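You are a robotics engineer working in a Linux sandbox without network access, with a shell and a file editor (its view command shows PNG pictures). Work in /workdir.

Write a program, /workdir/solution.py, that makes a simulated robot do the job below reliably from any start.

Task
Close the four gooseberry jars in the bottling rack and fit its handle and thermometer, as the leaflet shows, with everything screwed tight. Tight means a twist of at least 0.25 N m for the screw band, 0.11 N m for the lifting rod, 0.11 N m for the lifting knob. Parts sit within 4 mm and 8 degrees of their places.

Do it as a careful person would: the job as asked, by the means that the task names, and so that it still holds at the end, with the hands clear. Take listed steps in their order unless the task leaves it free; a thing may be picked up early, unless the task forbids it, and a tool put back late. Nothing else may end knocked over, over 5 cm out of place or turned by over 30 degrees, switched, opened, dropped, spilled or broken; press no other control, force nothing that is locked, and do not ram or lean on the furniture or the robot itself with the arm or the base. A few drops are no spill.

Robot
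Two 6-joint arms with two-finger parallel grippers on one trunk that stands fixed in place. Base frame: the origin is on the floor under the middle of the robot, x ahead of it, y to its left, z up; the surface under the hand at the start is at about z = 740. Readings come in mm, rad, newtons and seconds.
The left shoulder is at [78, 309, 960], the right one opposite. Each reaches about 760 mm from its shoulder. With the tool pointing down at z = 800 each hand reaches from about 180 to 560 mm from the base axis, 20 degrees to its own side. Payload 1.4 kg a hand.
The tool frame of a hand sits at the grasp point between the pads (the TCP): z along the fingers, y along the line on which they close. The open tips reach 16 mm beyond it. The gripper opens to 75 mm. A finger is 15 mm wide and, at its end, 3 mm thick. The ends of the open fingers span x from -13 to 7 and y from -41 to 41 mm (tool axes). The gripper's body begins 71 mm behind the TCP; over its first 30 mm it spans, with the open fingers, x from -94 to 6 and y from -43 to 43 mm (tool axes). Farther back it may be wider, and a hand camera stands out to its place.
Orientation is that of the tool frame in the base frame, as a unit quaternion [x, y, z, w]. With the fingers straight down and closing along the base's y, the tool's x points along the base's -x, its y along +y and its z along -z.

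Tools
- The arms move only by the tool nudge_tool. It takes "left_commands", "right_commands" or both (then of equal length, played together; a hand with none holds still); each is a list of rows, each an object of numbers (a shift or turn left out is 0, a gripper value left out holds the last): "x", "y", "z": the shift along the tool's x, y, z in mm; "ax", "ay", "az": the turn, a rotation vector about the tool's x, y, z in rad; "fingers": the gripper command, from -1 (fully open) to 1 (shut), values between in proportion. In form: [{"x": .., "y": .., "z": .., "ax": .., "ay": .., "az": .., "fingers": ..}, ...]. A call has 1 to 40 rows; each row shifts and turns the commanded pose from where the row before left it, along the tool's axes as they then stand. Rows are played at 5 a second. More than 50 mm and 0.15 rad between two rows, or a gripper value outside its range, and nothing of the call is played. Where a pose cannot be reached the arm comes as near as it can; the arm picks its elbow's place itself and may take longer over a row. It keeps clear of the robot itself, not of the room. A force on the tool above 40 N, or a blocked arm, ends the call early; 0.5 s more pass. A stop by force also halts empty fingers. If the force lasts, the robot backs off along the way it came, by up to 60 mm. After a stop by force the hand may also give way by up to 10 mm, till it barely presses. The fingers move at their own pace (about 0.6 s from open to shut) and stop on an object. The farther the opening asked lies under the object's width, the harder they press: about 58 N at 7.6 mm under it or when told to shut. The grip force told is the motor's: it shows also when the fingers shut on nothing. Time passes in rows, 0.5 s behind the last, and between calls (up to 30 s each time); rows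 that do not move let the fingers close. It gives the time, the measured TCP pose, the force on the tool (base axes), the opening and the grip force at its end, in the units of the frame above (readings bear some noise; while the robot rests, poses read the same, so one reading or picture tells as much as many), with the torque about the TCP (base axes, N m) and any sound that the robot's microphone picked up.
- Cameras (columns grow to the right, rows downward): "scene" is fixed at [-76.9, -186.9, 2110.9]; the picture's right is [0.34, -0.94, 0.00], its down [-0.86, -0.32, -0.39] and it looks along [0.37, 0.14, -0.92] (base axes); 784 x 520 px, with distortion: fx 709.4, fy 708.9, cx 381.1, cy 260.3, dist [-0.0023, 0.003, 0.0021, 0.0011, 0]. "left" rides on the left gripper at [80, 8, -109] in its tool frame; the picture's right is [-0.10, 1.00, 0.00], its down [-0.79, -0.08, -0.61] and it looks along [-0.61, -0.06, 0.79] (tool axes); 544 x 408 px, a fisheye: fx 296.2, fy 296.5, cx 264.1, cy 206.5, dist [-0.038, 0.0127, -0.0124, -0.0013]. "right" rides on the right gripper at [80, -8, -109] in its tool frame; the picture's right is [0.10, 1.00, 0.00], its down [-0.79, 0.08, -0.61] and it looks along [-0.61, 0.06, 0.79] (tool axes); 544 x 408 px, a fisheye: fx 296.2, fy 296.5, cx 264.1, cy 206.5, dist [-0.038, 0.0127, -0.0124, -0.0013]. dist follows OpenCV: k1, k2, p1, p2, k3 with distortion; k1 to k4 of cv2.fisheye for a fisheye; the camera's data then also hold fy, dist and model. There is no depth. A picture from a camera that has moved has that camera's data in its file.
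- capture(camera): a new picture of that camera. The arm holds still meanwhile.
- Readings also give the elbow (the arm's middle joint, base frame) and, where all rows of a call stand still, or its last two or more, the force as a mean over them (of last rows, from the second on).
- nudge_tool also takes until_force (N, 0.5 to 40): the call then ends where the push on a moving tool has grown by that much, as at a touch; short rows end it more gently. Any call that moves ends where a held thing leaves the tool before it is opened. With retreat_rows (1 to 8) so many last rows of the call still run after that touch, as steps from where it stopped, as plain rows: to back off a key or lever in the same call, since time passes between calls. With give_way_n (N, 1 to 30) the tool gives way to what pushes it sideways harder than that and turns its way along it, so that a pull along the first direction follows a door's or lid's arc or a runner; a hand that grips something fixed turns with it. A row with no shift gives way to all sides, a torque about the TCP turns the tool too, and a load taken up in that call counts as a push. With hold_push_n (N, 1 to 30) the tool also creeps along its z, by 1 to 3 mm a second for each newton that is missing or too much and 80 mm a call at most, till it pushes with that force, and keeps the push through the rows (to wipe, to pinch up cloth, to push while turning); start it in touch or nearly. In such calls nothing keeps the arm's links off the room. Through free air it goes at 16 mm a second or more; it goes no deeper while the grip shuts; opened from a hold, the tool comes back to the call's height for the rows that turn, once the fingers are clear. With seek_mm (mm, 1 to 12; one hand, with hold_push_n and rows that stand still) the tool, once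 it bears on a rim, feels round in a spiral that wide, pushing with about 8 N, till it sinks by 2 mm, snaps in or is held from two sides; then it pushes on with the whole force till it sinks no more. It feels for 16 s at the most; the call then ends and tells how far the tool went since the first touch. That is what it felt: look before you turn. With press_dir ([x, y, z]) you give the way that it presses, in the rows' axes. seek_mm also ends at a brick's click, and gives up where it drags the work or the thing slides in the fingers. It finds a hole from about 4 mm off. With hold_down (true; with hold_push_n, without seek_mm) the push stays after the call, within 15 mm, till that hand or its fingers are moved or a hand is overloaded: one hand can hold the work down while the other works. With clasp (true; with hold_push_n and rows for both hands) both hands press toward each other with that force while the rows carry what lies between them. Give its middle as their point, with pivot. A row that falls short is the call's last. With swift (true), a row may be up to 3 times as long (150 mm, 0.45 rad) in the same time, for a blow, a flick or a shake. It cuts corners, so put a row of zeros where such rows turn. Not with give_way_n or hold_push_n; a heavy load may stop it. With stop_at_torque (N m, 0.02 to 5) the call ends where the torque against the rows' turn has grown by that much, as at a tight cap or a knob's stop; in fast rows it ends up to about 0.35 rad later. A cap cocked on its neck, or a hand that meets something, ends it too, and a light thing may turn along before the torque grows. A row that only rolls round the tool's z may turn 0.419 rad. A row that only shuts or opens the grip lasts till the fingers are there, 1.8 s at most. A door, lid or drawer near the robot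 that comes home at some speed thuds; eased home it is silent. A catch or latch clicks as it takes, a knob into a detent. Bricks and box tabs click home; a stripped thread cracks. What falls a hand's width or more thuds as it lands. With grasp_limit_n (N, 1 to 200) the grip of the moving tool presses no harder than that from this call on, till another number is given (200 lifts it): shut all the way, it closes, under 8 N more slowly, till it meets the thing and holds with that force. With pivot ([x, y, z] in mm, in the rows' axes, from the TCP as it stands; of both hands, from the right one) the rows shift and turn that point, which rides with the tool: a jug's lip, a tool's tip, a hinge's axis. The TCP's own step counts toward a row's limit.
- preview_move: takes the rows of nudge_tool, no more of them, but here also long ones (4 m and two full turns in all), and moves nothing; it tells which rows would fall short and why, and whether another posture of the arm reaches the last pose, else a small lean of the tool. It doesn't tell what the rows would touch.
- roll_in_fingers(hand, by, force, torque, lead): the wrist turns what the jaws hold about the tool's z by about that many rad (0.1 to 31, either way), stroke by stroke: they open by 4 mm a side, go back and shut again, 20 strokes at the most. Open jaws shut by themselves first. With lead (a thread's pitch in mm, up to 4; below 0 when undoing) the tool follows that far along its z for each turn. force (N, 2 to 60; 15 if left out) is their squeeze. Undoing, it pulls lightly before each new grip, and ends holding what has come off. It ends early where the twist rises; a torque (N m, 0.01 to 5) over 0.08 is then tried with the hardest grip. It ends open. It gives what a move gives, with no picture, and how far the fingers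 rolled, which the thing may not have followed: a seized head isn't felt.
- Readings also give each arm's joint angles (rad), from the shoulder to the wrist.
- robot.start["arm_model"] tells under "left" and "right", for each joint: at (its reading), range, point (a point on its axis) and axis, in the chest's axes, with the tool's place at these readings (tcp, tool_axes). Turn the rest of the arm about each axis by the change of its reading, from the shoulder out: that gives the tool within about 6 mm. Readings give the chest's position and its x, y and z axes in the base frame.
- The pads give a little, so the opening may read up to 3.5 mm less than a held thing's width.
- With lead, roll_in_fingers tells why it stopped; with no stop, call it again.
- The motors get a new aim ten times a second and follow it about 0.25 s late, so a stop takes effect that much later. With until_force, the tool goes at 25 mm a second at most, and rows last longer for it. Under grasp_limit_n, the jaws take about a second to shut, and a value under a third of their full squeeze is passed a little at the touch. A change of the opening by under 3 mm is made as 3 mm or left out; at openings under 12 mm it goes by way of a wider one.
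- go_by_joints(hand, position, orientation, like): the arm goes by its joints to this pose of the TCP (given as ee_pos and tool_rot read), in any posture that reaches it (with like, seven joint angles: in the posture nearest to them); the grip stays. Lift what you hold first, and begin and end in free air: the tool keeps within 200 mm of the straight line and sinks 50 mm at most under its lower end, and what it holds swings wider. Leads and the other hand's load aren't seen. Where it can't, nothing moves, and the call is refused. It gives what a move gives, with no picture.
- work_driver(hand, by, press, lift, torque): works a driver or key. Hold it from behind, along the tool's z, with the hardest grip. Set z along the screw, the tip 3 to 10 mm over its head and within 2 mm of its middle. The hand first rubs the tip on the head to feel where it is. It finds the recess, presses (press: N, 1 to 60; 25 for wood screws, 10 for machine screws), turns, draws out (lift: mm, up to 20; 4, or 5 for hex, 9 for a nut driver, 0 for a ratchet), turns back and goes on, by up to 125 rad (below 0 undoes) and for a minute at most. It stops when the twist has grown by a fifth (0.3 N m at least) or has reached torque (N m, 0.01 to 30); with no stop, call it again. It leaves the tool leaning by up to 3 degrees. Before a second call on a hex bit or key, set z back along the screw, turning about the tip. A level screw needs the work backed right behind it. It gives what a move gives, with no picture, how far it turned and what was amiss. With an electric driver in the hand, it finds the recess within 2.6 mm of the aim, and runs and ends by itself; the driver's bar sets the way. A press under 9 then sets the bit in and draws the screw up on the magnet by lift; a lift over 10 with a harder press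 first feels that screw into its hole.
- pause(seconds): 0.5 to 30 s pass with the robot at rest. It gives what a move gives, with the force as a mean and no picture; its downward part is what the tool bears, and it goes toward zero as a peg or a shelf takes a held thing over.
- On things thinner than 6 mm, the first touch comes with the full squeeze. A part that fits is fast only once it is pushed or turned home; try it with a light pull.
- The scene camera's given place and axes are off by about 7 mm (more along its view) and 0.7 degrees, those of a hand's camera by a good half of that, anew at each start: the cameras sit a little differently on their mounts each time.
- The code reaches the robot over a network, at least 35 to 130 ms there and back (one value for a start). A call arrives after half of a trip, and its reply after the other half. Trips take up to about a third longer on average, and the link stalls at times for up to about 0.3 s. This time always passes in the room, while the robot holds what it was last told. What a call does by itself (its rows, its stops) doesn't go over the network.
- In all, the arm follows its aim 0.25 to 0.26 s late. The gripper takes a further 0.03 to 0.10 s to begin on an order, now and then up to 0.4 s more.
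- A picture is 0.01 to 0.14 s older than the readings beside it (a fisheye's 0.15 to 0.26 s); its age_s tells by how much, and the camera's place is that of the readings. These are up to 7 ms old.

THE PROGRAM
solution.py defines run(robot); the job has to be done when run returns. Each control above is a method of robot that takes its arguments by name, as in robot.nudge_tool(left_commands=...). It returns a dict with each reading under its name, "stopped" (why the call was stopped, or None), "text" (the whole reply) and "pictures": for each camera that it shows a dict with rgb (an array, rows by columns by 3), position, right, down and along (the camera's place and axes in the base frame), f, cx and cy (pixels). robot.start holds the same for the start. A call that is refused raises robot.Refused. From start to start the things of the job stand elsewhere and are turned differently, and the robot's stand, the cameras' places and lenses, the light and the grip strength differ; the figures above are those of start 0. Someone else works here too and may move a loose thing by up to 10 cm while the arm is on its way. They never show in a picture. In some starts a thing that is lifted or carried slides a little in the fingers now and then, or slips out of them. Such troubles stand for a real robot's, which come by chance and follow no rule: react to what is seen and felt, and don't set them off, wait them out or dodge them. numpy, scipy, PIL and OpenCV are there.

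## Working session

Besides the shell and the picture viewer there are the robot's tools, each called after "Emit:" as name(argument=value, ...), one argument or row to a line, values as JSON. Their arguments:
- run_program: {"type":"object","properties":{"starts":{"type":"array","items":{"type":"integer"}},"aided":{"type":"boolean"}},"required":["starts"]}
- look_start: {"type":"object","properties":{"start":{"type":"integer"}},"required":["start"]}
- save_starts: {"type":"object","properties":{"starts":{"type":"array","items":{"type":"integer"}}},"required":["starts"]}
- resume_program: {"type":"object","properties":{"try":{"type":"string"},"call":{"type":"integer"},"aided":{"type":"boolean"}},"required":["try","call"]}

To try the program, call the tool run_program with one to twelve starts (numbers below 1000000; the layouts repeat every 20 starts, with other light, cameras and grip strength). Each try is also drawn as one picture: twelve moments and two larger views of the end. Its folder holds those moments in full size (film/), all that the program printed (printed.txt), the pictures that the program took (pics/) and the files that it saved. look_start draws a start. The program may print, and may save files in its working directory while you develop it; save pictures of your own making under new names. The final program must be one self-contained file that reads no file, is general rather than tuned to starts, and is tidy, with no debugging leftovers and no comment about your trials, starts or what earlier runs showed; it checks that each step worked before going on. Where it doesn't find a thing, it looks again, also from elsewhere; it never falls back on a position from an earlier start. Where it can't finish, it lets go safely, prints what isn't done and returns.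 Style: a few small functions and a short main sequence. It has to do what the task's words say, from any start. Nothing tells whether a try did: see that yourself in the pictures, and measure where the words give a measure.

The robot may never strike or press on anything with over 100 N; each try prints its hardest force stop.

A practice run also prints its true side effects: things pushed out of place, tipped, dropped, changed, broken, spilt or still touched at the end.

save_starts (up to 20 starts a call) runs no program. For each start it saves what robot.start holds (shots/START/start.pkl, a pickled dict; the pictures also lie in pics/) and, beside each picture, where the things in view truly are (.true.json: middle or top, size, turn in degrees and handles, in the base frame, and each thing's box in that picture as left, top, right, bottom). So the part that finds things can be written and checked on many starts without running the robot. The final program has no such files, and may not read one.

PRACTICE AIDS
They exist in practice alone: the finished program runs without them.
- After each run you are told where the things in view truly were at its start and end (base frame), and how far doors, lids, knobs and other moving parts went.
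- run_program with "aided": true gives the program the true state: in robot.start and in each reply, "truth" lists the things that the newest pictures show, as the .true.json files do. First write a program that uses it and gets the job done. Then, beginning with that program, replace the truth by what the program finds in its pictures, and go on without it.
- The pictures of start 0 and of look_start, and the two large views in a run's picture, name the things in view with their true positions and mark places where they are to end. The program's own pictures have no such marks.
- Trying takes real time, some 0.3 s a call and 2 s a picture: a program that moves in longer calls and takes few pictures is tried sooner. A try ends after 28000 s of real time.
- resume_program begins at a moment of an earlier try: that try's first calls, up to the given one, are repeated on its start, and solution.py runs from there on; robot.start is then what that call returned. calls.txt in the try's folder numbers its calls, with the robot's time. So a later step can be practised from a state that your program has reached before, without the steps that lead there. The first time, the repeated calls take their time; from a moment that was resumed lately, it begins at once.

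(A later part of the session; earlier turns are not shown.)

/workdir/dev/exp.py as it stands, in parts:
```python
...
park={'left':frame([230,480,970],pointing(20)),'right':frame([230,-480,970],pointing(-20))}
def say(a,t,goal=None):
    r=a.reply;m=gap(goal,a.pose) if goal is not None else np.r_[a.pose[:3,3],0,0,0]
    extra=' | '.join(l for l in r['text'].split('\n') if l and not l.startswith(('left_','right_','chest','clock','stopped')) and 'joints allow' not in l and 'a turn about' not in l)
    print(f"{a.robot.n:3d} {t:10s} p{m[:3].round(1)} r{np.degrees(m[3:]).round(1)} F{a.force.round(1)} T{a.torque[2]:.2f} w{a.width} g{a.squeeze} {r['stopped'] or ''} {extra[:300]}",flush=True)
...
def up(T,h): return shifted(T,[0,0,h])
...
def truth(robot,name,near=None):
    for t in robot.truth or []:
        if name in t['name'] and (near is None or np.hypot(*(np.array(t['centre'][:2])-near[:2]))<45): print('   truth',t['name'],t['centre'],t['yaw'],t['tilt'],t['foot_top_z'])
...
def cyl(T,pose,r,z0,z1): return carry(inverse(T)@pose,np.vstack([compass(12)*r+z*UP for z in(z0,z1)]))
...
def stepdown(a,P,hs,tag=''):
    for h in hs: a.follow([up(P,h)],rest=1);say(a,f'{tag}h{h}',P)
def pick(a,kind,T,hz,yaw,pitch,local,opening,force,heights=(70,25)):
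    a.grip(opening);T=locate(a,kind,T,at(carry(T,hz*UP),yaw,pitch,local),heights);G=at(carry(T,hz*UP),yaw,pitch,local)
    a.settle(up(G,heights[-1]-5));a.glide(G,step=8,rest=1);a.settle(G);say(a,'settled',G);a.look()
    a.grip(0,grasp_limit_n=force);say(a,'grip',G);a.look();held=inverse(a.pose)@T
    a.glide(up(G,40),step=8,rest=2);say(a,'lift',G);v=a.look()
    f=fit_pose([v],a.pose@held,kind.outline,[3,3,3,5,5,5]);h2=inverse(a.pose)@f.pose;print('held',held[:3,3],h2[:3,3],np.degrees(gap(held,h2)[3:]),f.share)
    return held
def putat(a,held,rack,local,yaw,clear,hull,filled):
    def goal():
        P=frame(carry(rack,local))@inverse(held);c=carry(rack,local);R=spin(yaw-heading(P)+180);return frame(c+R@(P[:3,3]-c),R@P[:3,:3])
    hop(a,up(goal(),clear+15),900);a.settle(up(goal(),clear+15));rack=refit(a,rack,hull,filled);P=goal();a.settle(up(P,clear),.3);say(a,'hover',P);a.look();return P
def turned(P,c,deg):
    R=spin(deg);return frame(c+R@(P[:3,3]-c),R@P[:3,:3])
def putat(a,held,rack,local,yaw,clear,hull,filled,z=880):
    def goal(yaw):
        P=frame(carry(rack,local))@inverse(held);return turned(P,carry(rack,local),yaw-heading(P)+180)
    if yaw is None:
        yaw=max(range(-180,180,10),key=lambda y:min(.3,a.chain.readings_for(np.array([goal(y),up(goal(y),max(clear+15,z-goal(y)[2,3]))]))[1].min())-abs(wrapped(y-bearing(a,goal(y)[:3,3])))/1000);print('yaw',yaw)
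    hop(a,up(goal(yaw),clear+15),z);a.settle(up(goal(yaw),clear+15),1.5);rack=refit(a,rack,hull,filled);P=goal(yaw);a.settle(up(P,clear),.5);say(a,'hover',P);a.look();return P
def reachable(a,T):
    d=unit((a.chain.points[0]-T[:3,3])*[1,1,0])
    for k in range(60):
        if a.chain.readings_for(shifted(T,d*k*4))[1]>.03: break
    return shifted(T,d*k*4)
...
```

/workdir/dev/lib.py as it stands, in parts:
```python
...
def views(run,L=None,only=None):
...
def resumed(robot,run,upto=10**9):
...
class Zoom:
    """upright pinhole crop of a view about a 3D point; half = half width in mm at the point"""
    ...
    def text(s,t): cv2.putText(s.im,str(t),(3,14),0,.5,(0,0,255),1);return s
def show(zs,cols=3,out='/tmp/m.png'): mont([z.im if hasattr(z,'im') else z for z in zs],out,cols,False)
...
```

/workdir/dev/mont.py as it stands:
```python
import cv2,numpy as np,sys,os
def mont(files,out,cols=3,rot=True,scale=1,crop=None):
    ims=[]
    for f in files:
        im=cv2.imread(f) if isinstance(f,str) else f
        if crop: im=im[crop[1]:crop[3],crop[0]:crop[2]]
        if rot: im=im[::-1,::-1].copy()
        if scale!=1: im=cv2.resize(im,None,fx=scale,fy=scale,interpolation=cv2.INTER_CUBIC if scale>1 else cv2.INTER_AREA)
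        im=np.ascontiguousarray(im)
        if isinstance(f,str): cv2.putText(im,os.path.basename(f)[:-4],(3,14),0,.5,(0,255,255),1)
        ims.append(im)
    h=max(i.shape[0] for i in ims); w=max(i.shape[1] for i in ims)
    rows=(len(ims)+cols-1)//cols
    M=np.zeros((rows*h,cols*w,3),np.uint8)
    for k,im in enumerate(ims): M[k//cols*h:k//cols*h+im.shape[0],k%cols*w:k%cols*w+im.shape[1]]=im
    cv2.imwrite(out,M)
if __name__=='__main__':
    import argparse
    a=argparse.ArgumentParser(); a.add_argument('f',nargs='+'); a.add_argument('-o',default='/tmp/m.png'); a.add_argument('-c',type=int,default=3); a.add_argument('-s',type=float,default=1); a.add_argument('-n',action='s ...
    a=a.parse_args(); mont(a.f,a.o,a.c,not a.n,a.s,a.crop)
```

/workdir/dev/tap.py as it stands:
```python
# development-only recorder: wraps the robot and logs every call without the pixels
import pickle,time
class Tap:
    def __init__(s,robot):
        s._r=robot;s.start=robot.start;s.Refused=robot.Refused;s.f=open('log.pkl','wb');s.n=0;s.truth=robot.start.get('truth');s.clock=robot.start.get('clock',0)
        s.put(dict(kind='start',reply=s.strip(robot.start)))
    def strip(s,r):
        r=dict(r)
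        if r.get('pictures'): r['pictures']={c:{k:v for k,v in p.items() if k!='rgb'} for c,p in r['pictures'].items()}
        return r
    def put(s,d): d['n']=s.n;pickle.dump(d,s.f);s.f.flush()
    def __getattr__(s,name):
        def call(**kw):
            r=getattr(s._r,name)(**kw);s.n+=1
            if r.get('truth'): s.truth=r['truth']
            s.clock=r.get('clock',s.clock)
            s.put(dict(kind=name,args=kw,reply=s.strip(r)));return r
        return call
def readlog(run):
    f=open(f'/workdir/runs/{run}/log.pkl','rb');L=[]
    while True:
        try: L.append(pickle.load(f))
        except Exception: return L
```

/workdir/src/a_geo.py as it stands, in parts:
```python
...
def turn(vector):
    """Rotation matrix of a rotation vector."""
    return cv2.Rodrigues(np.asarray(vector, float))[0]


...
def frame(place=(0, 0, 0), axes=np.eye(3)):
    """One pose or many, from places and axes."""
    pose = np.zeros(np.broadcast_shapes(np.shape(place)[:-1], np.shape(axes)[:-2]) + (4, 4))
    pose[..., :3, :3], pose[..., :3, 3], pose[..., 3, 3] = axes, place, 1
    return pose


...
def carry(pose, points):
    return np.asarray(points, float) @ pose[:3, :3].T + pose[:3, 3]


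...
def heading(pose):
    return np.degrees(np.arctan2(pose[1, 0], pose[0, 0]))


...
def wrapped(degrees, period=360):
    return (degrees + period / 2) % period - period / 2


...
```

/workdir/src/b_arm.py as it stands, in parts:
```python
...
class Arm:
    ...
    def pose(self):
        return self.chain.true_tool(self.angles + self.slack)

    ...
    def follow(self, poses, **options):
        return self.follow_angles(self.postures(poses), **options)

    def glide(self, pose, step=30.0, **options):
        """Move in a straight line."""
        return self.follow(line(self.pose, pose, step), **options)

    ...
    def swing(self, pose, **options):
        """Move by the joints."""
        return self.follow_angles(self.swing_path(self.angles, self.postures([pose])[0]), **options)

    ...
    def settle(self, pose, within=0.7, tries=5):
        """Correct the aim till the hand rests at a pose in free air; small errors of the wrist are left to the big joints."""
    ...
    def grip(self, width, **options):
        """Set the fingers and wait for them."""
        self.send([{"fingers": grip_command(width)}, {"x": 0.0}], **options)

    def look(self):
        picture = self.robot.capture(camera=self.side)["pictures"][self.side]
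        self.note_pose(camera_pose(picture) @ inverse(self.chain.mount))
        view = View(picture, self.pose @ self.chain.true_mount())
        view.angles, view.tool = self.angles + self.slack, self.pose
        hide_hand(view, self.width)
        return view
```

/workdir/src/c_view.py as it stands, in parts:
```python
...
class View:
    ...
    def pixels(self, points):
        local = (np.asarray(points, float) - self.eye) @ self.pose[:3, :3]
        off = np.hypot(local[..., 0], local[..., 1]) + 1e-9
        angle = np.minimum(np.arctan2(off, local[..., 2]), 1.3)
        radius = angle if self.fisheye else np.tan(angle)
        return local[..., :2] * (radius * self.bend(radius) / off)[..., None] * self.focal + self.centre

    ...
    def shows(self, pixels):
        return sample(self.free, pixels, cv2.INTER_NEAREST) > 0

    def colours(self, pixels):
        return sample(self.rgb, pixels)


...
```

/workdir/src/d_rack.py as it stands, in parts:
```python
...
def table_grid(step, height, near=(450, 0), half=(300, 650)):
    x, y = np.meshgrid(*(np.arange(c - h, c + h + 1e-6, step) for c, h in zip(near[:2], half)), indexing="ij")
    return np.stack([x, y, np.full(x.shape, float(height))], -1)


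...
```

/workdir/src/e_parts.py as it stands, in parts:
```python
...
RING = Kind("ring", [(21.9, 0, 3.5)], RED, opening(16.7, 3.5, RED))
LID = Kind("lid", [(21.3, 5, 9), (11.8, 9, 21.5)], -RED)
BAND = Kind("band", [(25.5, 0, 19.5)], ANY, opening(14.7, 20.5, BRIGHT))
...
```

View /tmp/m.png

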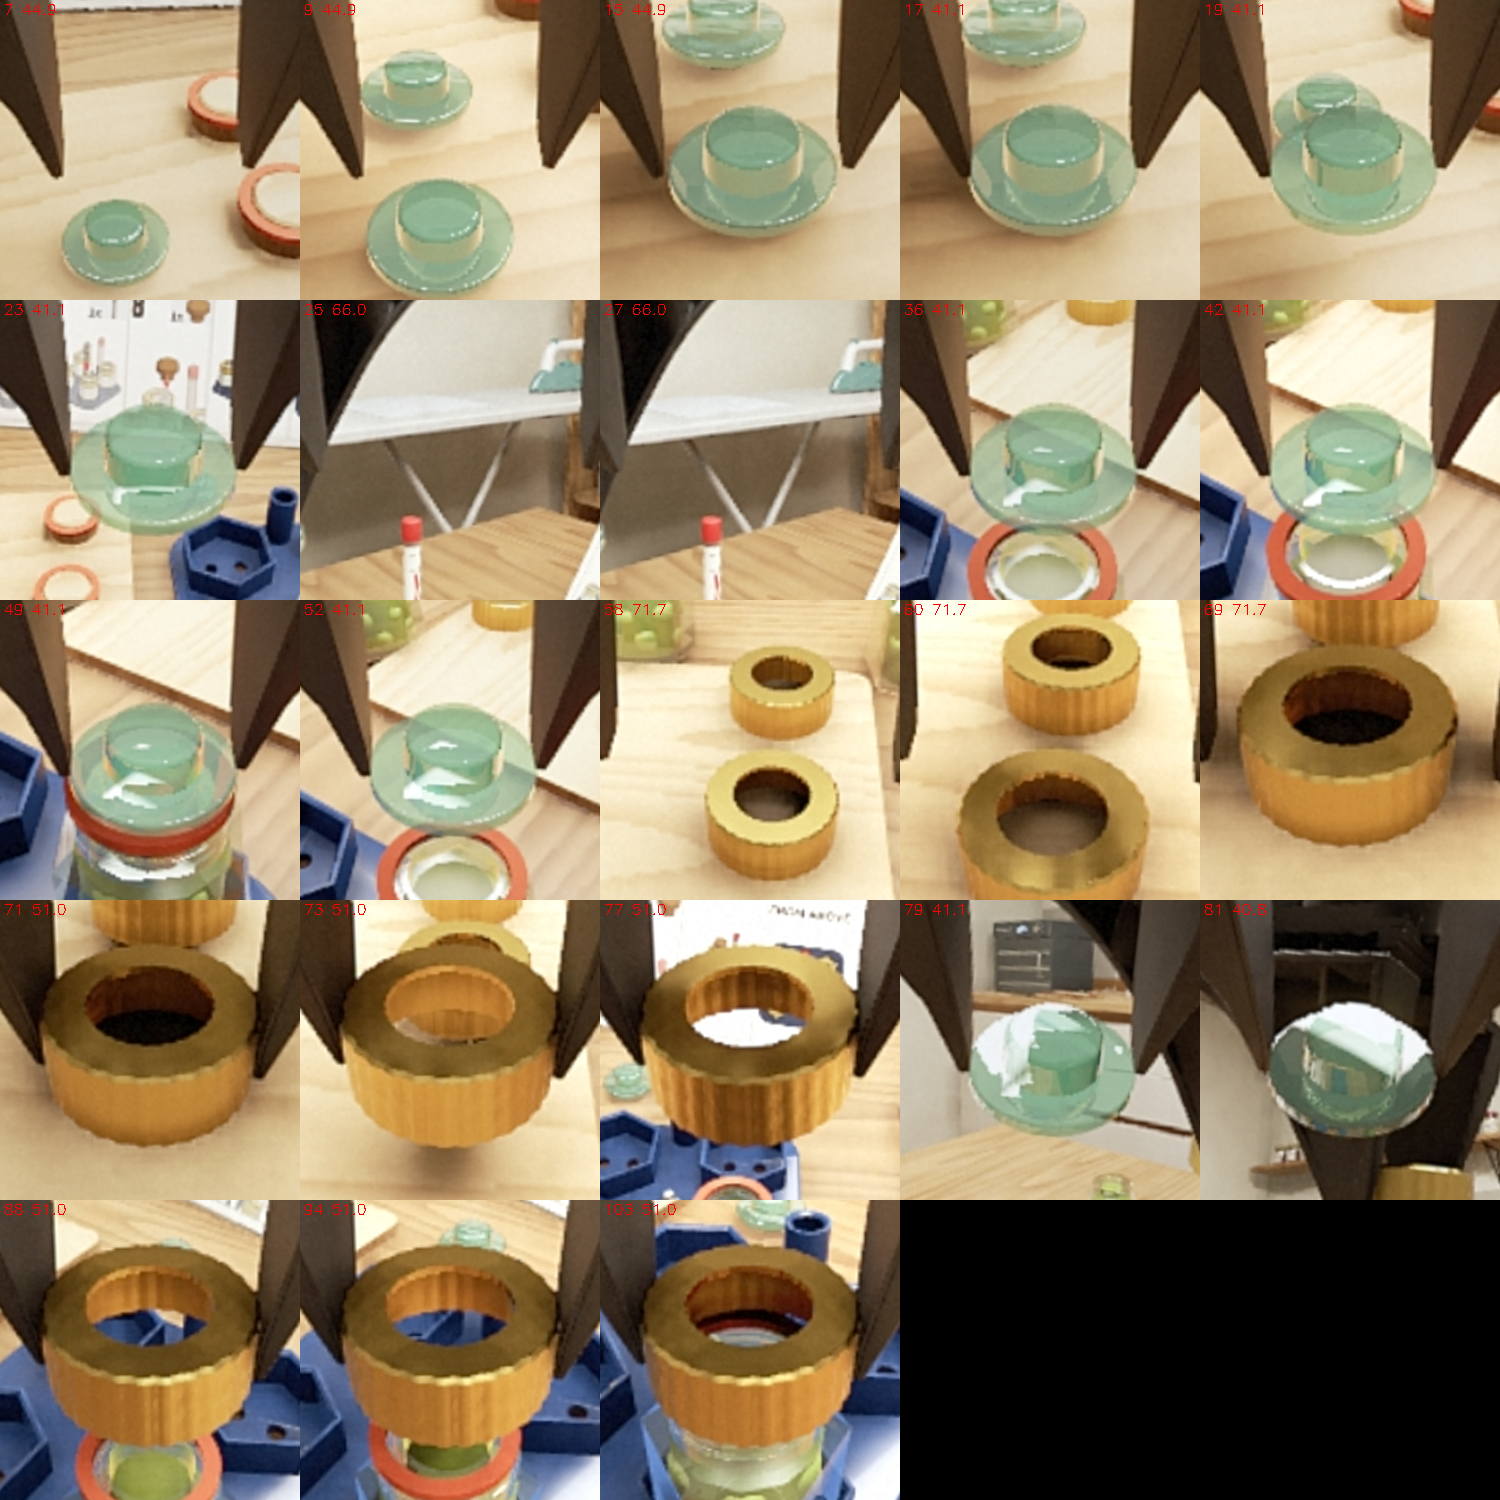

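```bash
cd /workdir/dev; cat > /tmp/t.py <<'E'
import sys;sys.path.insert(0,"/workdir/dev")
from lib import *
V={v.n:v for v in views('022_start18')};Z=[]
for n,m in((25,23),(27,23),(79,77),(81,77)):
    Z.append(Zoom(V[n],carry(V[m].tool,[0,0,15]),45,480,.8).text(n))
Z.append(Zoom(V[15],carry(V[15].tool,[0,0,15]),30,480,.8));Z.append(Zoom(V[49],carry(V[49].tool,[0,0,15]),30,480,.8))
show(Z,3)
E
python /tmp/t.py
```

```text
(no output)
```

View /tmp/m.png

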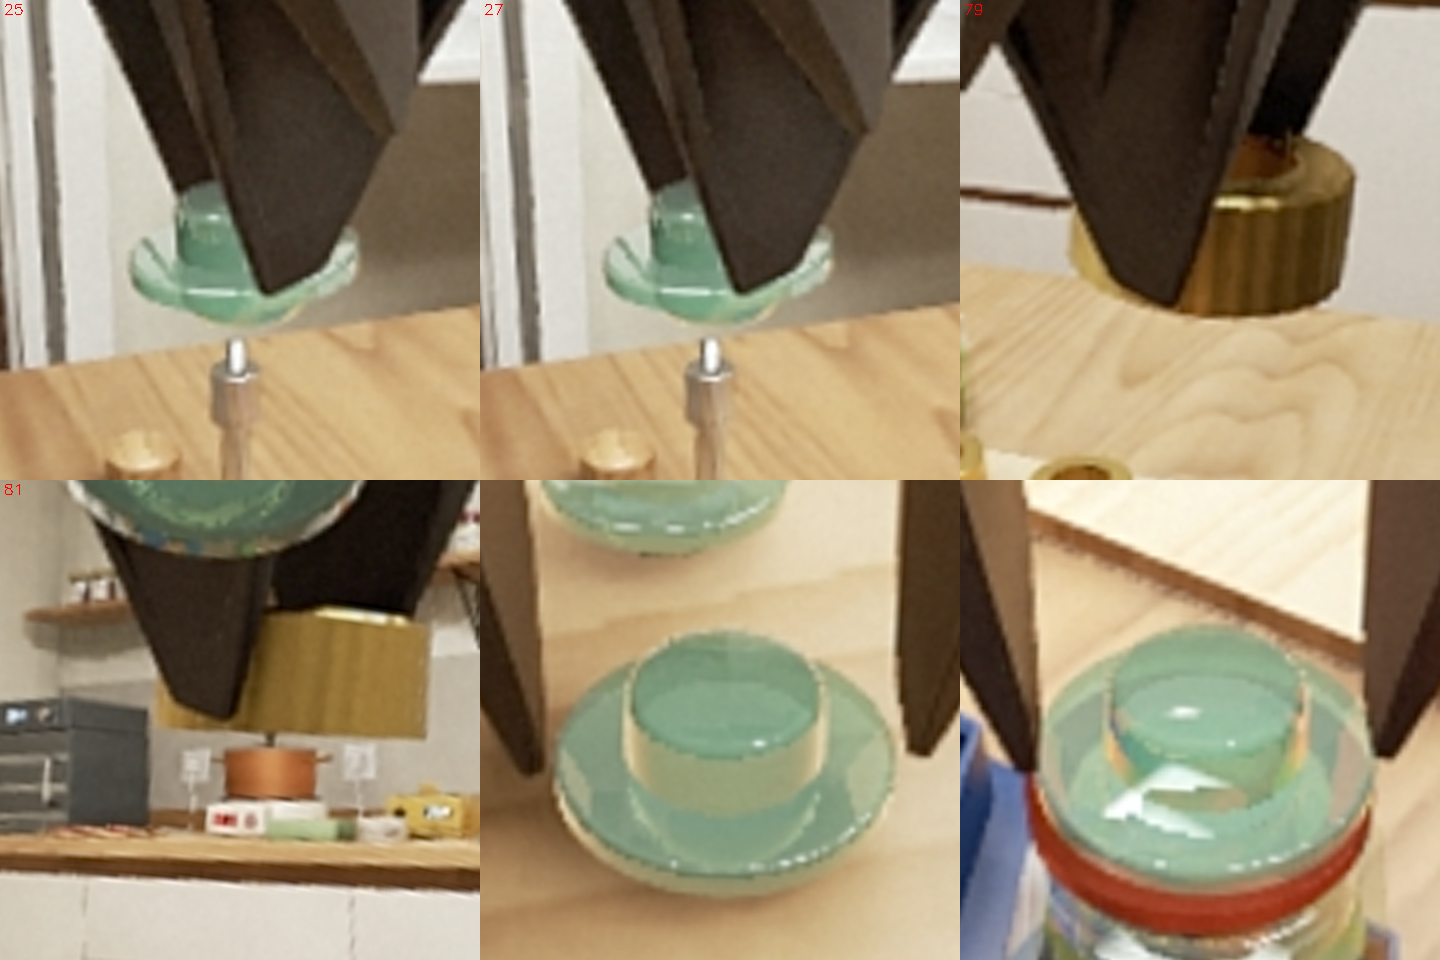

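```bash
cd /workdir; sed -i 's/LID = Kind("lid", \[(21.3, 5, 9), (11.8, 9, 21.5)\]/LID = Kind("lid", [(21.0, 6, 10), (11.8, 10, 22)]/' src/e_parts.py; cat > solution.py <<'E'
import sys;sys.path.insert(0,'/workdir/dev')
from exp import *
def run(robot):
    robot,A,log=resumed(robot,'006_start18');L=A['left'];R=A['right'];robot.tag='lid'
    rack=[d for d in log if d['kind']=='rack'][0]['pose']
    L.glide(reachable(L,up(L.pose,60)))
    held=pick(L,LID,frame([416,218.5,747]),18.5,-10,15,(0,0,10),40,20)
    P=putat(L,held,rack,POCKETS[2]+76*UP,None,14,cyl(np.eye(4),held,23,0,22),(2,))
    for h in(8,4,1,-1,-3,-5,-7): stepdown(L,P,[h])
    L.look();truth(robot,'lid',P[:3,3]);L.grip(36,grasp_limit_n=200);say(L,'open',P)
    L.glide(up(P,25),step=8,rest=1);L.look();truth(robot,'lid',P[:3,3]);truth(robot,'ring',P[:3,3])
    L.glide(reachable(L,up(P,70)));L.swing(park['left']);robot.tag='band'
    held=pick(R,BAND,frame([409,-343,746]),13,0,15,(0,0,8),72,30)
    P=putat(R,held,rack,POCKETS[2]+70*UP,-20,35,cyl(np.eye(4),held,27,0,22),(2,),900)
    robot.put(dict(kind='note',P=P,held=held))
    for h in(25,20,15,10,6,3,0,-3): R.settle(up(P,h),.3,1) if h>5 else R.follow([up(P,h)]);say(R,f'h{h}',P)
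    R.look();truth(robot,'band',P[:3,3])
E
```

```text
(no output)
```

Emit:
resume_program(
  try="020_start18",
  call=180,
  aided=true,
)

```text
start 18: the program ran to its end; ended at 391 s after 92 calls; force stops 0; side effects: br band1 is still touched; picture: runs/023_start18/film.png
truly, at the start (base frame, mm): bottling rack middle [467.0, -28.0, 765.0], turned -88.0 degrees; gooseberry jar middle [308.0, -170.0, 781.0], turned 126.0 degrees; rubber ring middle [335.0, 135.0, 764.0], turned -90.0 degrees; glass lid middle [329.0, 376.0, 751.0], turned 54.0 degrees; gooseberry jar middle [449.0, -213.0, 786.0], turned 1.0 degrees; rubber ring middle [410.0, 135.0, 764.0], turned -90.0 degrees; glass lid middle [410.0, 210.0, 761.0], turned -90.0 degrees; gooseberry jar middle [621.0, -414.0, 776.0], turned 101.0 degrees; rubber ring middle [485.0, 135.0, 764.0], turned -90.0 degrees; glass lid middle [485.0, 210.0, 761.0], turned -90.0 degrees; gooseberry jar middle [627.0, -257.0, 782.0], turned 138.0 degrees; rubber ring middle [560.0, 135.0, 764.0], turned -90.0 degrees; glass lid middle [604.0, 34.0, 751.0], turned -110.0 degrees; bottling thermometer middle [560.0, 285.0, 821.0], turned -90.0 degrees; screw band middle [299.0, -315.0, 760.0], turned -4.0 degrees; screw band middle [410.0, -342.0, 760.0], turned -89.0 degrees
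truly, at the end (base frame, mm): bottling rack middle [467.0, -28.0, 765.0], turned -88.0 degrees; gooseberry jar middle [308.0, -170.0, 781.0], turned 126.0 degrees; rubber ring middle [334.0, 135.0, 764.0], turned -90.0 degrees; glass lid middle [329.0, 376.0, 751.0], turned 54.0 degrees; gooseberry jar middle [423.0, -76.0, 784.0], turned -28.0 degrees; rubber ring middle [423.0, -75.0, 820.0], turned -38.0 degrees; glass lid middle [423.0, -76.0, 824.0], turned -132.0 degrees; gooseberry jar middle [621.0, -414.0, 776.0], turned 101.0 degrees; rubber ring middle [485.0, 135.0, 764.0], turned -90.0 degrees; glass lid middle [485.0, 210.0, 761.0], turned -90.0 degrees; gooseberry jar middle [627.0, -257.0, 782.0], turned 138.0 degrees; rubber ring middle [560.0, 135.0, 764.0], turned -90.0 degrees; glass lid middle [604.0, 34.0, 751.0], turned -110.0 degrees; bottling thermometer middle [560.0, 285.0, 821.0], turned -90.0 degrees; screw band middle [299.0, -315.0, 760.0], turned -4.0 degrees; screw band middle [424.0, -75.0, 827.0], turned -108.0 degrees
T0.00 w23.5 g16.6  
held [ 5.05  0.41 28.82] [ 4.22 -0.54 29.67] [-0.68 -0.46  0.18] 0.5695648683260565
yaw -50
rack [ 2.16 -1.19  0.12] [-0.08  0.15 -0.16] 0.967032967032967 88.0
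 36 hover      p[ 2.8 -1.7 16.1] r[-0.4 -0.6  0.1] F[ 4.6 -6.4  0.3] T0.00 w23.5 g16.8  
 38 h8         p[ 1.9 -0.7  9.3] r[-0.2 -0.4  0. ] F[ 1.5 -0.5  0.1] T0.00 w23.5 g16.3  
 39 h4         p[ 1.7 -0.5  5.3] r[-0.2 -0.4  0. ] F[ 0.9 -1.6  0.1] T0.02 w23.5 g16.2  
 40 h1         p[ 2.  -0.8  3.9] r[-0.3 -0.5  0.1] F[ 1.8 -2.5  0.8] T-0.04 w23.5 g16.3  
 41 h-1        p[ 1.7 -0.5  3.4] r[-0.5 -0.6  0.1] F[-0.8  0.  -0.2] T0.00 w23.5 g16.5  
 42 h-3        p[ 1.4 -0.5  3.3] r[-0.6 -0.7  0.1] F[ 1.1 -0.4  1.3] T0.01 w23.5 g17.1  
 43 h-5        p[ 1.4 -0.5  3.3] r[-0.6 -0.7  0.1] F[-0.7  1.5  1.4] T-0.02 w23.5 g16.5  
 44 h-7        p[ 2.5 -1.6  3.7] r[-0.8 -0.9  0. ] F[ 3.2 -4.4  2.6] T0.05 w23.5 g16.2  
   truth glass lid [425.0, -81.0, 832.0] -130.0 1 [820.0, 843.0]
 46 open       p[ 3.  -2.2  2.4] r[-0.8 -0.9 -0. ] F[ 0.4 -1.5  1. ] T0.01 w36.4 g0.1  
   truth glass lid [424.0, -78.0, 829.0] -132.0 16 [811.0, 848.0]
   truth rubber ring [423.0, -76.0, 820.0] -36.0 0 [818.0, 822.0]
located band [ 408.6  -342.8   746.68] 0.82
 67 settled    p[-3.5  0.4 -1.6] r[ 0.1  0.4 -0.4] F[1.1 0.3 0.3] T0.03 w71.7 g0.0  
 69 grip       p[-3.8  0.4 -1.9] r[ 0.1  0.5 -0.4] F[ 0.6  0.4 -0.4] T0.00 w51.0 g26.7  
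 71 lift       p[-3.3  0.  39.6] r[0.  0.5 0.1] F[ 0.7 -0.7 -0.8] T-0.02 w51.0 g27.3  
held [-0.63 -0.38 19.76] [-0.54 -0.19 19.54] [ 0.19  0.24 -0.06] 0.5797747925475791
rack [-0.18 -0.8  -0.31] [-0.    0.21  0.04] 0.9876543209876543 80.0
 82 hover      p[ 0.  -0.4 34.7] r[-0.2  0.1 -0.4] F[-1.7 -1.3 -0.7] T0.01 w51.0 g27.0  
 84 h25        p[ 0.  -1.  24.5] r[-0.3 -0.1  0.1] F[-2.8 -1.9 -0.6] T0.01 w51.0 g26.9  
 85 h20        p[ 1.2 -0.1 22. ] r[-0.1 -0.4  0.3] F[ 1.  -0.5  0.5] T0.00 w51.0 g27.1  
 86 h15        p[-1.2 -0.5 14.9] r[-0.2 -0.2  0.4] F[-0.5 -0.3  0.2] T-0.01 w51.0 g27.0  
 87 h10        p[-1.  -0.3  8.8] r[-0.4  0.1  0.4] F[-2.6 -2.1 -0.6] T0.02 w51.0 g27.6  
 88 h6         p[-1.  -0.2  8.8] r[-0.4  0.1  0.4] F[0.7 0.3 2.2] T-0.03 w51.0 g26.6  
 89 h3         p[-0.3 -0.   7.9] r[-0.2  0.2  0.2] F[-2.8 -1.6  2.6] T0.06 w51.0 g26.3  
 90 h0         p[-0.2  0.3  7.7] r[-0.1  0.1  0.2] F[-0.1 -0.3  5.2] T0.00 w51.0 g26.4  
 91 h-3        p[0.5 1.8 3. ] r[ 0.4 -0.2  0.1] F[-0.4 -1.2  1.1] T0.00 w51.0 g26.8  
   truth screw band [424.0, -75.0, 827.0] -108.0 1 [816.0, 838.0]
```

```bash
cd /workdir; cat > solution.py <<'E'
import sys;sys.path.insert(0,'/workdir/dev')
from exp import *
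def run(robot):
    robot,A,log=resumed(robot,'006_start18');L=A['left'];R=A['right'];robot.tag='screw'
    d=[d for d in readlog('023_start18') if d['kind']=='note'][0];held=d['held']
    P=R.pose;c=(P@held)[:3,3];y0=heading(P)+180
    def G(yaw,z): return up(turned(P,c,yaw-y0),z)
    def tr():
        R.look();print('   ',[(t['name'][-4:],t['centre'][:2],t['yaw'],t['foot_top_z'][0]) for t in robot.truth if 'rack' in t['name'] or ('band' in t['name'] or 'lid' in t['name']) and t['centre'][2]>800])
    yaw=wrapped(y0)
    for stroke in range(5):
        z=R.pose[2,3]-P[2,3];out=[]
        while yaw>-55:
            ok=R.follow([G(yaw-k,z-3) for k in(7,14,21,28)],stop_at_torque=.3);yaw-=28
            m=(R.pose@held)[:3,3]-c;out.append(f'{m.round(1)} F{R.force[2]} T{R.torque[2]}')
            if not ok: out.append(R.reply['stopped']);break
        print(stroke,' | '.join(out));tr()
        if not ok: break
        z=R.pose[2,3]-P[2,3];yaw=wrapped(heading(R.pose)+180);R.follow([G(yaw,z)],width=62,rest=1)
        R.follow([G(y,z) for y in np.linspace(yaw,55,15)[1:]]);yaw=55;R.settle(G(yaw,z),1,2);R.grip(0,grasp_limit_n=30)
E
```

```text
(no output)
```

Emit:
resume_program(
  try="023_start18",
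  call=272,
  aided=true,
)

```text
start 18: the program ran to its end; ended at 458 s after 45 calls; force stops 0; side effects: br band1 is still touched; picture: runs/024_start18/film.png
truly, at the start (base frame, mm): bottling rack middle [467.0, -28.0, 765.0], turned -88.0 degrees; gooseberry jar middle [308.0, -170.0, 781.0], turned 126.0 degrees; rubber ring middle [335.0, 135.0, 764.0], turned -90.0 degrees; glass lid middle [329.0, 376.0, 751.0], turned 54.0 degrees; gooseberry jar middle [449.0, -213.0, 786.0], turned 1.0 degrees; rubber ring middle [410.0, 135.0, 764.0], turned -90.0 degrees; glass lid middle [410.0, 210.0, 761.0], turned -90.0 degrees; gooseberry jar middle [621.0, -414.0, 776.0], turned 101.0 degrees; rubber ring middle [485.0, 135.0, 764.0], turned -90.0 degrees; glass lid middle [485.0, 210.0, 761.0], turned -90.0 degrees; gooseberry jar middle [627.0, -257.0, 782.0], turned 138.0 degrees; rubber ring middle [560.0, 135.0, 764.0], turned -90.0 degrees; glass lid middle [604.0, 34.0, 751.0], turned -110.0 degrees; bottling thermometer middle [560.0, 285.0, 821.0], turned -90.0 degrees; screw band middle [299.0, -315.0, 760.0], turned -4.0 degrees; screw band middle [410.0, -342.0, 760.0], turned -89.0 degrees
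truly, at the end (base frame, mm): bottling rack middle [468.0, -28.0, 765.0], turned -88.0 degrees; gooseberry jar middle [308.0, -170.0, 781.0], turned 126.0 degrees; rubber ring middle [334.0, 135.0, 764.0], turned -90.0 degrees; glass lid middle [329.0, 376.0, 751.0], turned 54.0 degrees; gooseberry jar middle [422.0, -77.0, 784.0], turned -33.0 degrees; rubber ring middle [422.0, -78.0, 820.0], turned -45.0 degrees; glass lid middle [422.0, -78.0, 825.0], turned -138.0 degrees; gooseberry jar middle [621.0, -414.0, 776.0], turned 101.0 degrees; rubber ring middle [485.0, 135.0, 764.0], turned -90.0 degrees; glass lid middle [485.0, 210.0, 761.0], turned -90.0 degrees; gooseberry jar middle [627.0, -257.0, 782.0], turned 138.0 degrees; rubber ring middle [560.0, 135.0, 764.0], turned -90.0 degrees; glass lid middle [604.0, 34.0, 751.0], turned -110.0 degrees; bottling thermometer middle [560.0, 285.0, 821.0], turned -90.0 degrees; screw band middle [299.0, -315.0, 760.0], turned -4.0 degrees; screw band middle [422.0, -77.0, 818.0], turned 111.0 degrees
resume keys ['stopped', 'text', 'clock', 'chest position', 'chest axes', 'taken', 'truth', 'pictures', 'arm_model']
0 [-2.7  0.3 -4.1] F2.3 T0.07 | [-2.8 -0.2 -4.2] F2.0 T0.08
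    [('rack', [468.0, -28.0], -88.0, 740.0), (' lid', [422.0, -77.0], -136.0, 813.0), ('band', [422.0, -77.0], -164.0, 812.0)]
1 [-1.5 -0.2 -4.1] F1.4 T0.05 | [-2.3 -0.  -4.7] F2.0 T0.05 | [-2.5  0.1 -4.4] F0.2 T0.05 | [-2.1 -0.6 -4.3] F0.0 T0.06
    [('rack', [468.0, -28.0], -88.0, 740.0), (' lid', [422.0, -77.0], -137.0, 813.0), ('band', [422.0, -77.0], 85.0, 811.0)]
2 [-1.1 -1.  -4.5] F0.4 T0.09 | [-1.5 -1.7 -4.9] F0.5 T0.03 | [-2.3 -1.  -4.7] F2.5 T0.03 | [-2.8 -0.2 -5.6] F1.4 T0.1
    [('rack', [468.0, -28.0], -88.0, 740.0), (' lid', [421.0, -78.0], -138.0, 813.0), ('band', [422.0, -77.0], -26.0, 809.0)]
3 [-1.2  0.4 -4.7] F2.0 T0.08 | [-1.6 -0.1 -5.5] F0.9 T0.07 | [-1.8 -0.2 -5.6] F1.2 T0.04 | [-2.   0.  -5.2] F0.3 T0.07
    [('rack', [468.0, -28.0], -88.0, 740.0), (' lid', [422.0, -77.0], -138.0, 813.0), ('band', [423.0, -77.0], -137.0, 808.0)]
4 [-0.6 -1.6 -6.8] F1.8 T0.06 | [-2.2 -0.6 -6.8] F0.5 T0.06 | [-2.4 -0.9 -7.3] F2.8 T0.07 | [-2.6 -0.9 -7.8] F1.5 T0.09
    [('rack', [468.0, -28.0], -88.0, 740.0), (' lid', [421.0, -78.0], -138.0, 813.0), ('band', [422.0, -77.0], 111.0, 807.0)]
```

```bash
cd /workdir; tail -1 runs/024_start18/calls.txt; sed -i 's/for stroke in range(5)/for stroke in range(4)/; s/stop_at_torque=.3)/stop_at_torque=.35)/' solution.py; cat >> solution.py <<'E'
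    print(R.reply['text'][-600:])
E
```

```text
317 457.8 s nudge_tool
```

Emit:
resume_program(
  try="024_start18",
  call=317,
  aided=true,
)

```text
start 18: the program ran to its end; ended at 462 s after 4 calls; force stops 0; side effects: br band1 is still touched; picture: runs/025_start18/film.png
truly, at the start (base frame, mm): bottling rack middle [467.0, -28.0, 765.0], turned -88.0 degrees; gooseberry jar middle [308.0, -170.0, 781.0], turned 126.0 degrees; rubber ring middle [335.0, 135.0, 764.0], turned -90.0 degrees; glass lid middle [329.0, 376.0, 751.0], turned 54.0 degrees; gooseberry jar middle [449.0, -213.0, 786.0], turned 1.0 degrees; rubber ring middle [410.0, 135.0, 764.0], turned -90.0 degrees; glass lid middle [410.0, 210.0, 761.0], turned -90.0 degrees; gooseberry jar middle [621.0, -414.0, 776.0], turned 101.0 degrees; rubber ring middle [485.0, 135.0, 764.0], turned -90.0 degrees; glass lid middle [485.0, 210.0, 761.0], turned -90.0 degrees; gooseberry jar middle [627.0, -257.0, 782.0], turned 138.0 degrees; rubber ring middle [560.0, 135.0, 764.0], turned -90.0 degrees; glass lid middle [604.0, 34.0, 751.0], turned -110.0 degrees; bottling thermometer middle [560.0, 285.0, 821.0], turned -90.0 degrees; screw band middle [299.0, -315.0, 760.0], turned -4.0 degrees; screw band middle [410.0, -342.0, 760.0], turned -89.0 degrees
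truly, at the end (base frame, mm): bottling rack middle [468.0, -28.0, 765.0], turned -88.0 degrees; gooseberry jar middle [308.0, -170.0, 781.0], turned 126.0 degrees; rubber ring middle [334.0, 135.0, 764.0], turned -90.0 degrees; glass lid middle [329.0, 376.0, 751.0], turned 54.0 degrees; gooseberry jar middle [422.0, -77.0, 784.0], turned -31.0 degrees; rubber ring middle [422.0, -78.0, 820.0], turned -44.0 degrees; glass lid middle [422.0, -78.0, 824.0], turned -137.0 degrees; gooseberry jar middle [621.0, -414.0, 776.0], turned 101.0 degrees; rubber ring middle [485.0, 135.0, 764.0], turned -90.0 degrees; glass lid middle [485.0, 210.0, 761.0], turned -90.0 degrees; gooseberry jar middle [627.0, -257.0, 782.0], turned 138.0 degrees; rubber ring middle [560.0, 135.0, 764.0], turned -90.0 degrees; glass lid middle [604.0, 34.0, 751.0], turned -110.0 degrees; bottling thermometer middle [560.0, 285.0, 821.0], turned -90.0 degrees; screw band middle [299.0, -315.0, 760.0], turned -4.0 degrees; screw band middle [422.0, -77.0, 817.0], turned 61.0 degrees
resume keys ['stopped', 'text', 'clock', 'chest position', 'chest axes', 'truth', 'pictures', 'arm_model']
0 [-0.1 -0.7 -0.7] F-0.1 T0.11 | [ 0.6 -1.5 -0.5] F1.2 T0.04 | stopped in row 4 (right hand): the torque grew by the amount asked; the commanded pose is now the measured one
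    [('rack', [468.0, -28.0], -88.0, 740.0), (' lid', [422.0, -78.0], -137.0, 813.0), ('band', [422.0, -77.0], 61.0, 806.0)]
322.8, 1224.1]
right_ee_pos: [419.1, -75.3, 828.2]
right_tool_rot: [-0.032, 0.99, 0.002, 0.136]
right_contact_force: [0.7, 0.8, 1.2]
right_ft_torque: [-0.02, -0.04, 0.04]
right_gripper_width: 51.0
right_grasp_force: 26.9
right_joint angles: [0.564, 0.623, 0.0, 1.606, 0.675, 1.703, 0.483]
right_elbow: [207.0, -207.0, 1174.0]
right joints allow a turn about the tool's z of: [1.571, -2.618]
chest position: [0.0, -0.0, 960.0]
chest axes: [[1.0, 0.0, 0.0], [0.0, 1.0, 0.0], [0.0, 0.0, 1.0]]
stopped in row 4 (right hand): the torque grew by the amount asked; the commanded pose is now the measured one
```

```bash
cd /workdir; cat > solution.py <<'E'
import sys;sys.path.insert(0,'/workdir/dev')
from exp import *
def run(robot):
    robot,A,log=resumed(robot,'006_start18');L=A['left'];R=A['right'];robot.tag='screw'
    d=[d for d in readlog('023_start18') if d['kind']=='note'][0];held=d['held']
    P=R.pose;c=(P@held)[:3,3];y0=heading(P)+180
    def G(yaw,z): return up(turned(P,c,yaw-y0),z)
    def tr():
        R.look();return [(t['name'][-4:],t['yaw']) for t in robot.truth if 'rack' in t['name'] or t['centre'][2]>783 and 'therm' not in t['name'] and abs(t['centre'][1]+77)<20 and 'ring' not in t['name'] and 'lid' not in t['name']]
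    for k in range(1,21):
        R.follow([G(y0-3*k,-2)]);print(3*k,round(wrapped(y0-heading(R.pose)-180),1),R.torque[2],R.force,R.width,[l for l in R.reply['text'].split('\n') if 'sound' in l or 'stopped' in l],tr() if k%2==0 else '')
        if k==14: R.grip(0,grasp_limit_n=200)
E
```

```text
(no output)
```

Emit:
resume_program(
  try="025_start18",
  call=321,
  aided=true,
)

```text
start 18: the program ran to its end; ended at 483 s after 32 calls; force stops 0; side effects: br band1 is still touched; picture: runs/026_start18/film.png
truly, at the start (base frame, mm): bottling rack middle [467.0, -28.0, 765.0], turned -88.0 degrees; gooseberry jar middle [308.0, -170.0, 781.0], turned 126.0 degrees; rubber ring middle [335.0, 135.0, 764.0], turned -90.0 degrees; glass lid middle [329.0, 376.0, 751.0], turned 54.0 degrees; gooseberry jar middle [449.0, -213.0, 786.0], turned 1.0 degrees; rubber ring middle [410.0, 135.0, 764.0], turned -90.0 degrees; glass lid middle [410.0, 210.0, 761.0], turned -90.0 degrees; gooseberry jar middle [621.0, -414.0, 776.0], turned 101.0 degrees; rubber ring middle [485.0, 135.0, 764.0], turned -90.0 degrees; glass lid middle [485.0, 210.0, 761.0], turned -90.0 degrees; gooseberry jar middle [627.0, -257.0, 782.0], turned 138.0 degrees; rubber ring middle [560.0, 135.0, 764.0], turned -90.0 degrees; glass lid middle [604.0, 34.0, 751.0], turned -110.0 degrees; bottling thermometer middle [560.0, 285.0, 821.0], turned -90.0 degrees; screw band middle [299.0, -315.0, 760.0], turned -4.0 degrees; screw band middle [410.0, -342.0, 760.0], turned -89.0 degrees
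truly, at the end (base frame, mm): bottling rack middle [467.0, -28.0, 765.0], turned -89.0 degrees; gooseberry jar middle [308.0, -170.0, 781.0], turned 126.0 degrees; rubber ring middle [334.0, 135.0, 764.0], turned -90.0 degrees; glass lid middle [329.0, 376.0, 751.0], turned 54.0 degrees; gooseberry jar middle [421.0, -75.0, 784.0], turned -34.0 degrees; rubber ring middle [421.0, -76.0, 820.0], turned -48.0 degrees; glass lid middle [420.0, -76.0, 824.0], turned -143.0 degrees; gooseberry jar middle [621.0, -414.0, 776.0], turned 101.0 degrees; rubber ring middle [485.0, 135.0, 764.0], turned -90.0 degrees; glass lid middle [485.0, 210.0, 761.0], turned -90.0 degrees; gooseberry jar middle [627.0, -257.0, 782.0], turned 138.0 degrees; rubber ring middle [560.0, 135.0, 764.0], turned -90.0 degrees; glass lid middle [604.0, 34.0, 751.0], turned -110.0 degrees; bottling thermometer middle [560.0, 285.0, 821.0], turned -90.0 degrees; screw band middle [299.0, -315.0, 760.0], turned -4.0 degrees; screw band middle [421.0, -75.0, 817.0], turned 54.0 degrees
resume keys ['stopped', 'text', 'clock', 'chest position', 'chest axes', 'taken', 'truth', 'pictures', 'arm_model']
3 1.7 0.23 [-1.  -0.5  1.8] 51.0 [] 
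6 3.7 0.38 [-1.1 -1.7  0. ] 51.0 [] [('rack', -88.0), (' jar', -33.0), ('band', 59.0)]
9 7.0 0.34 [ 0.5 -2.3  1.3] 51.0 [] 
12 10.4 0.33 [-2.7 -2.1  0.3] 50.7 [] [('rack', -88.0), (' jar', -33.0), ('band', 59.0)]
15 13.2 0.35 [ 0.3 -1.3  1.9] 50.3 [] 
18 17.8 0.18 [-3.  -3.6  0.2] 50.0 [] [('rack', -88.0), (' jar', -33.0), ('band', 59.0)]
21 19.2 0.36 [-0.2 -2.3  0.4] 49.6 [] 
24 20.8 0.75 [ 3.  -0.4  0. ] 50.0 [] [('rack', -88.0), (' jar', -33.0), ('band', 58.0)]
27 22.9 0.68 [-1.1 -2.   0.3] 49.6 [] 
30 25.3 0.77 [ 0.5 -2.1  1.2] 50.3 [] [('rack', -88.0), (' jar', -33.0), ('band', 57.0)]
33 29.1 0.71 [-1.9 -3.9  0.9] 50.7 [] 
36 32.5 0.56 [-1.6 -3.6 -0.1] 51.0 [] [('rack', -88.0), (' jar', -33.0), ('band', 56.0)]
39 35.8 0.54 [ 0.3 -0.3  1.2] 51.0 [] 
42 39.2 0.53 [ 1.8 -0.5 -0.2] 51.0 [] [('rack', -88.0), (' jar', -33.0), ('band', 56.0)]
45 41.9 0.6 [-2.9 -5.5  0.5] 50.7 [] 
48 45.4 0.46 [-1.  -3.1  2.4] 50.3 [] [('rack', -88.0), (' jar', -33.0), ('band', 56.0)]
51 49.1 0.43 [-2.3 -4.6  0.7] 50.0 [] 
54 51.1 0.66 [-3.9 -3.8  0.6] 49.6 [] [('rack', -88.0), (' jar', -33.0), ('band', 56.0)]
57 52.6 0.87 [ 3.3 -1.3  1.7] 49.3 [] 
60 55.1 0.85 [ 0.8 -2.1  0.2] 49.3 [] [('rack', -89.0), (' jar', -34.0), ('band', 54.0)]
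```

```bash
cd /workdir
cat > /tmp/t.py <<'E'
import sys;sys.path.insert(0,"/workdir/dev")
from lib import *
V=views('007_start18')
for v in V: print(v.n,v.side,v.tool[:3,3])
V=[v for v in views('006_start18')+V if v.side=='left']
out=[]
for v in V:
    g=table_grid(1,765,(450,350),(200,200));px=v.pixels(g)
    if v.shows(px).mean()>.5: out.append((v.shows(px).mean(),np.uint8(v.colours(px)[::-1,::-1,::-1])))
out.sort(key=lambda o:-o[0]);show([np.ascontiguousarray(o[1]) for o in out[:3]],3)
E
python /tmp/t.py
```

```text
4 right [463.01 -27.01 826.96]
6 right [467.74 -25.2  813.31]
8 right [437.75 -38.02 814.03]
13 right [ 469.51 -330.47  872.73]
15 right [ 469.59 -330.47  872.71]
17 right [ 469.64 -330.47  872.66]
19 right [ 469.65 -330.46  872.66]
24 left [427.6  128.3  806.22]
26 left [415.08 123.42 801.67]
28 left [404.66 149.9  808.92]
32 left [489.38 207.05 813.5 ]
34 left [486.51 207.33 810.4 ]
36 left [450.46 222.67 815.23]
40 left [416.26 418.51 802.64]
42 left [404.18 424.96 799.08]
44 left [385.01 404.07 807.22]
46 left [355.68 388.03 806.68]
50 left [407.   302.06 919.98]
52 left [402.47 314.34 924.55]
54 left [401.32 287.71 925.25]
56 left [340.65 301.74 918.05]
60 left [518.33 288.76 928.28]
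62 left [506.01 316.03 920.51]
64 left [504.31 257.37 922.84]
68 left [402.14 133.8  901.56]
70 left [401.89 133.65 901.5 ]
72 left [402.28 133.43 901.16]
74 left [401.75 132.87 901.09]
78 right [341.01 -29.97 931.52]
79 left [330.34 199.17 979.92]
81 right [338.14 -32.81 930.16]
82 left [330.34 199.17 979.94]
```

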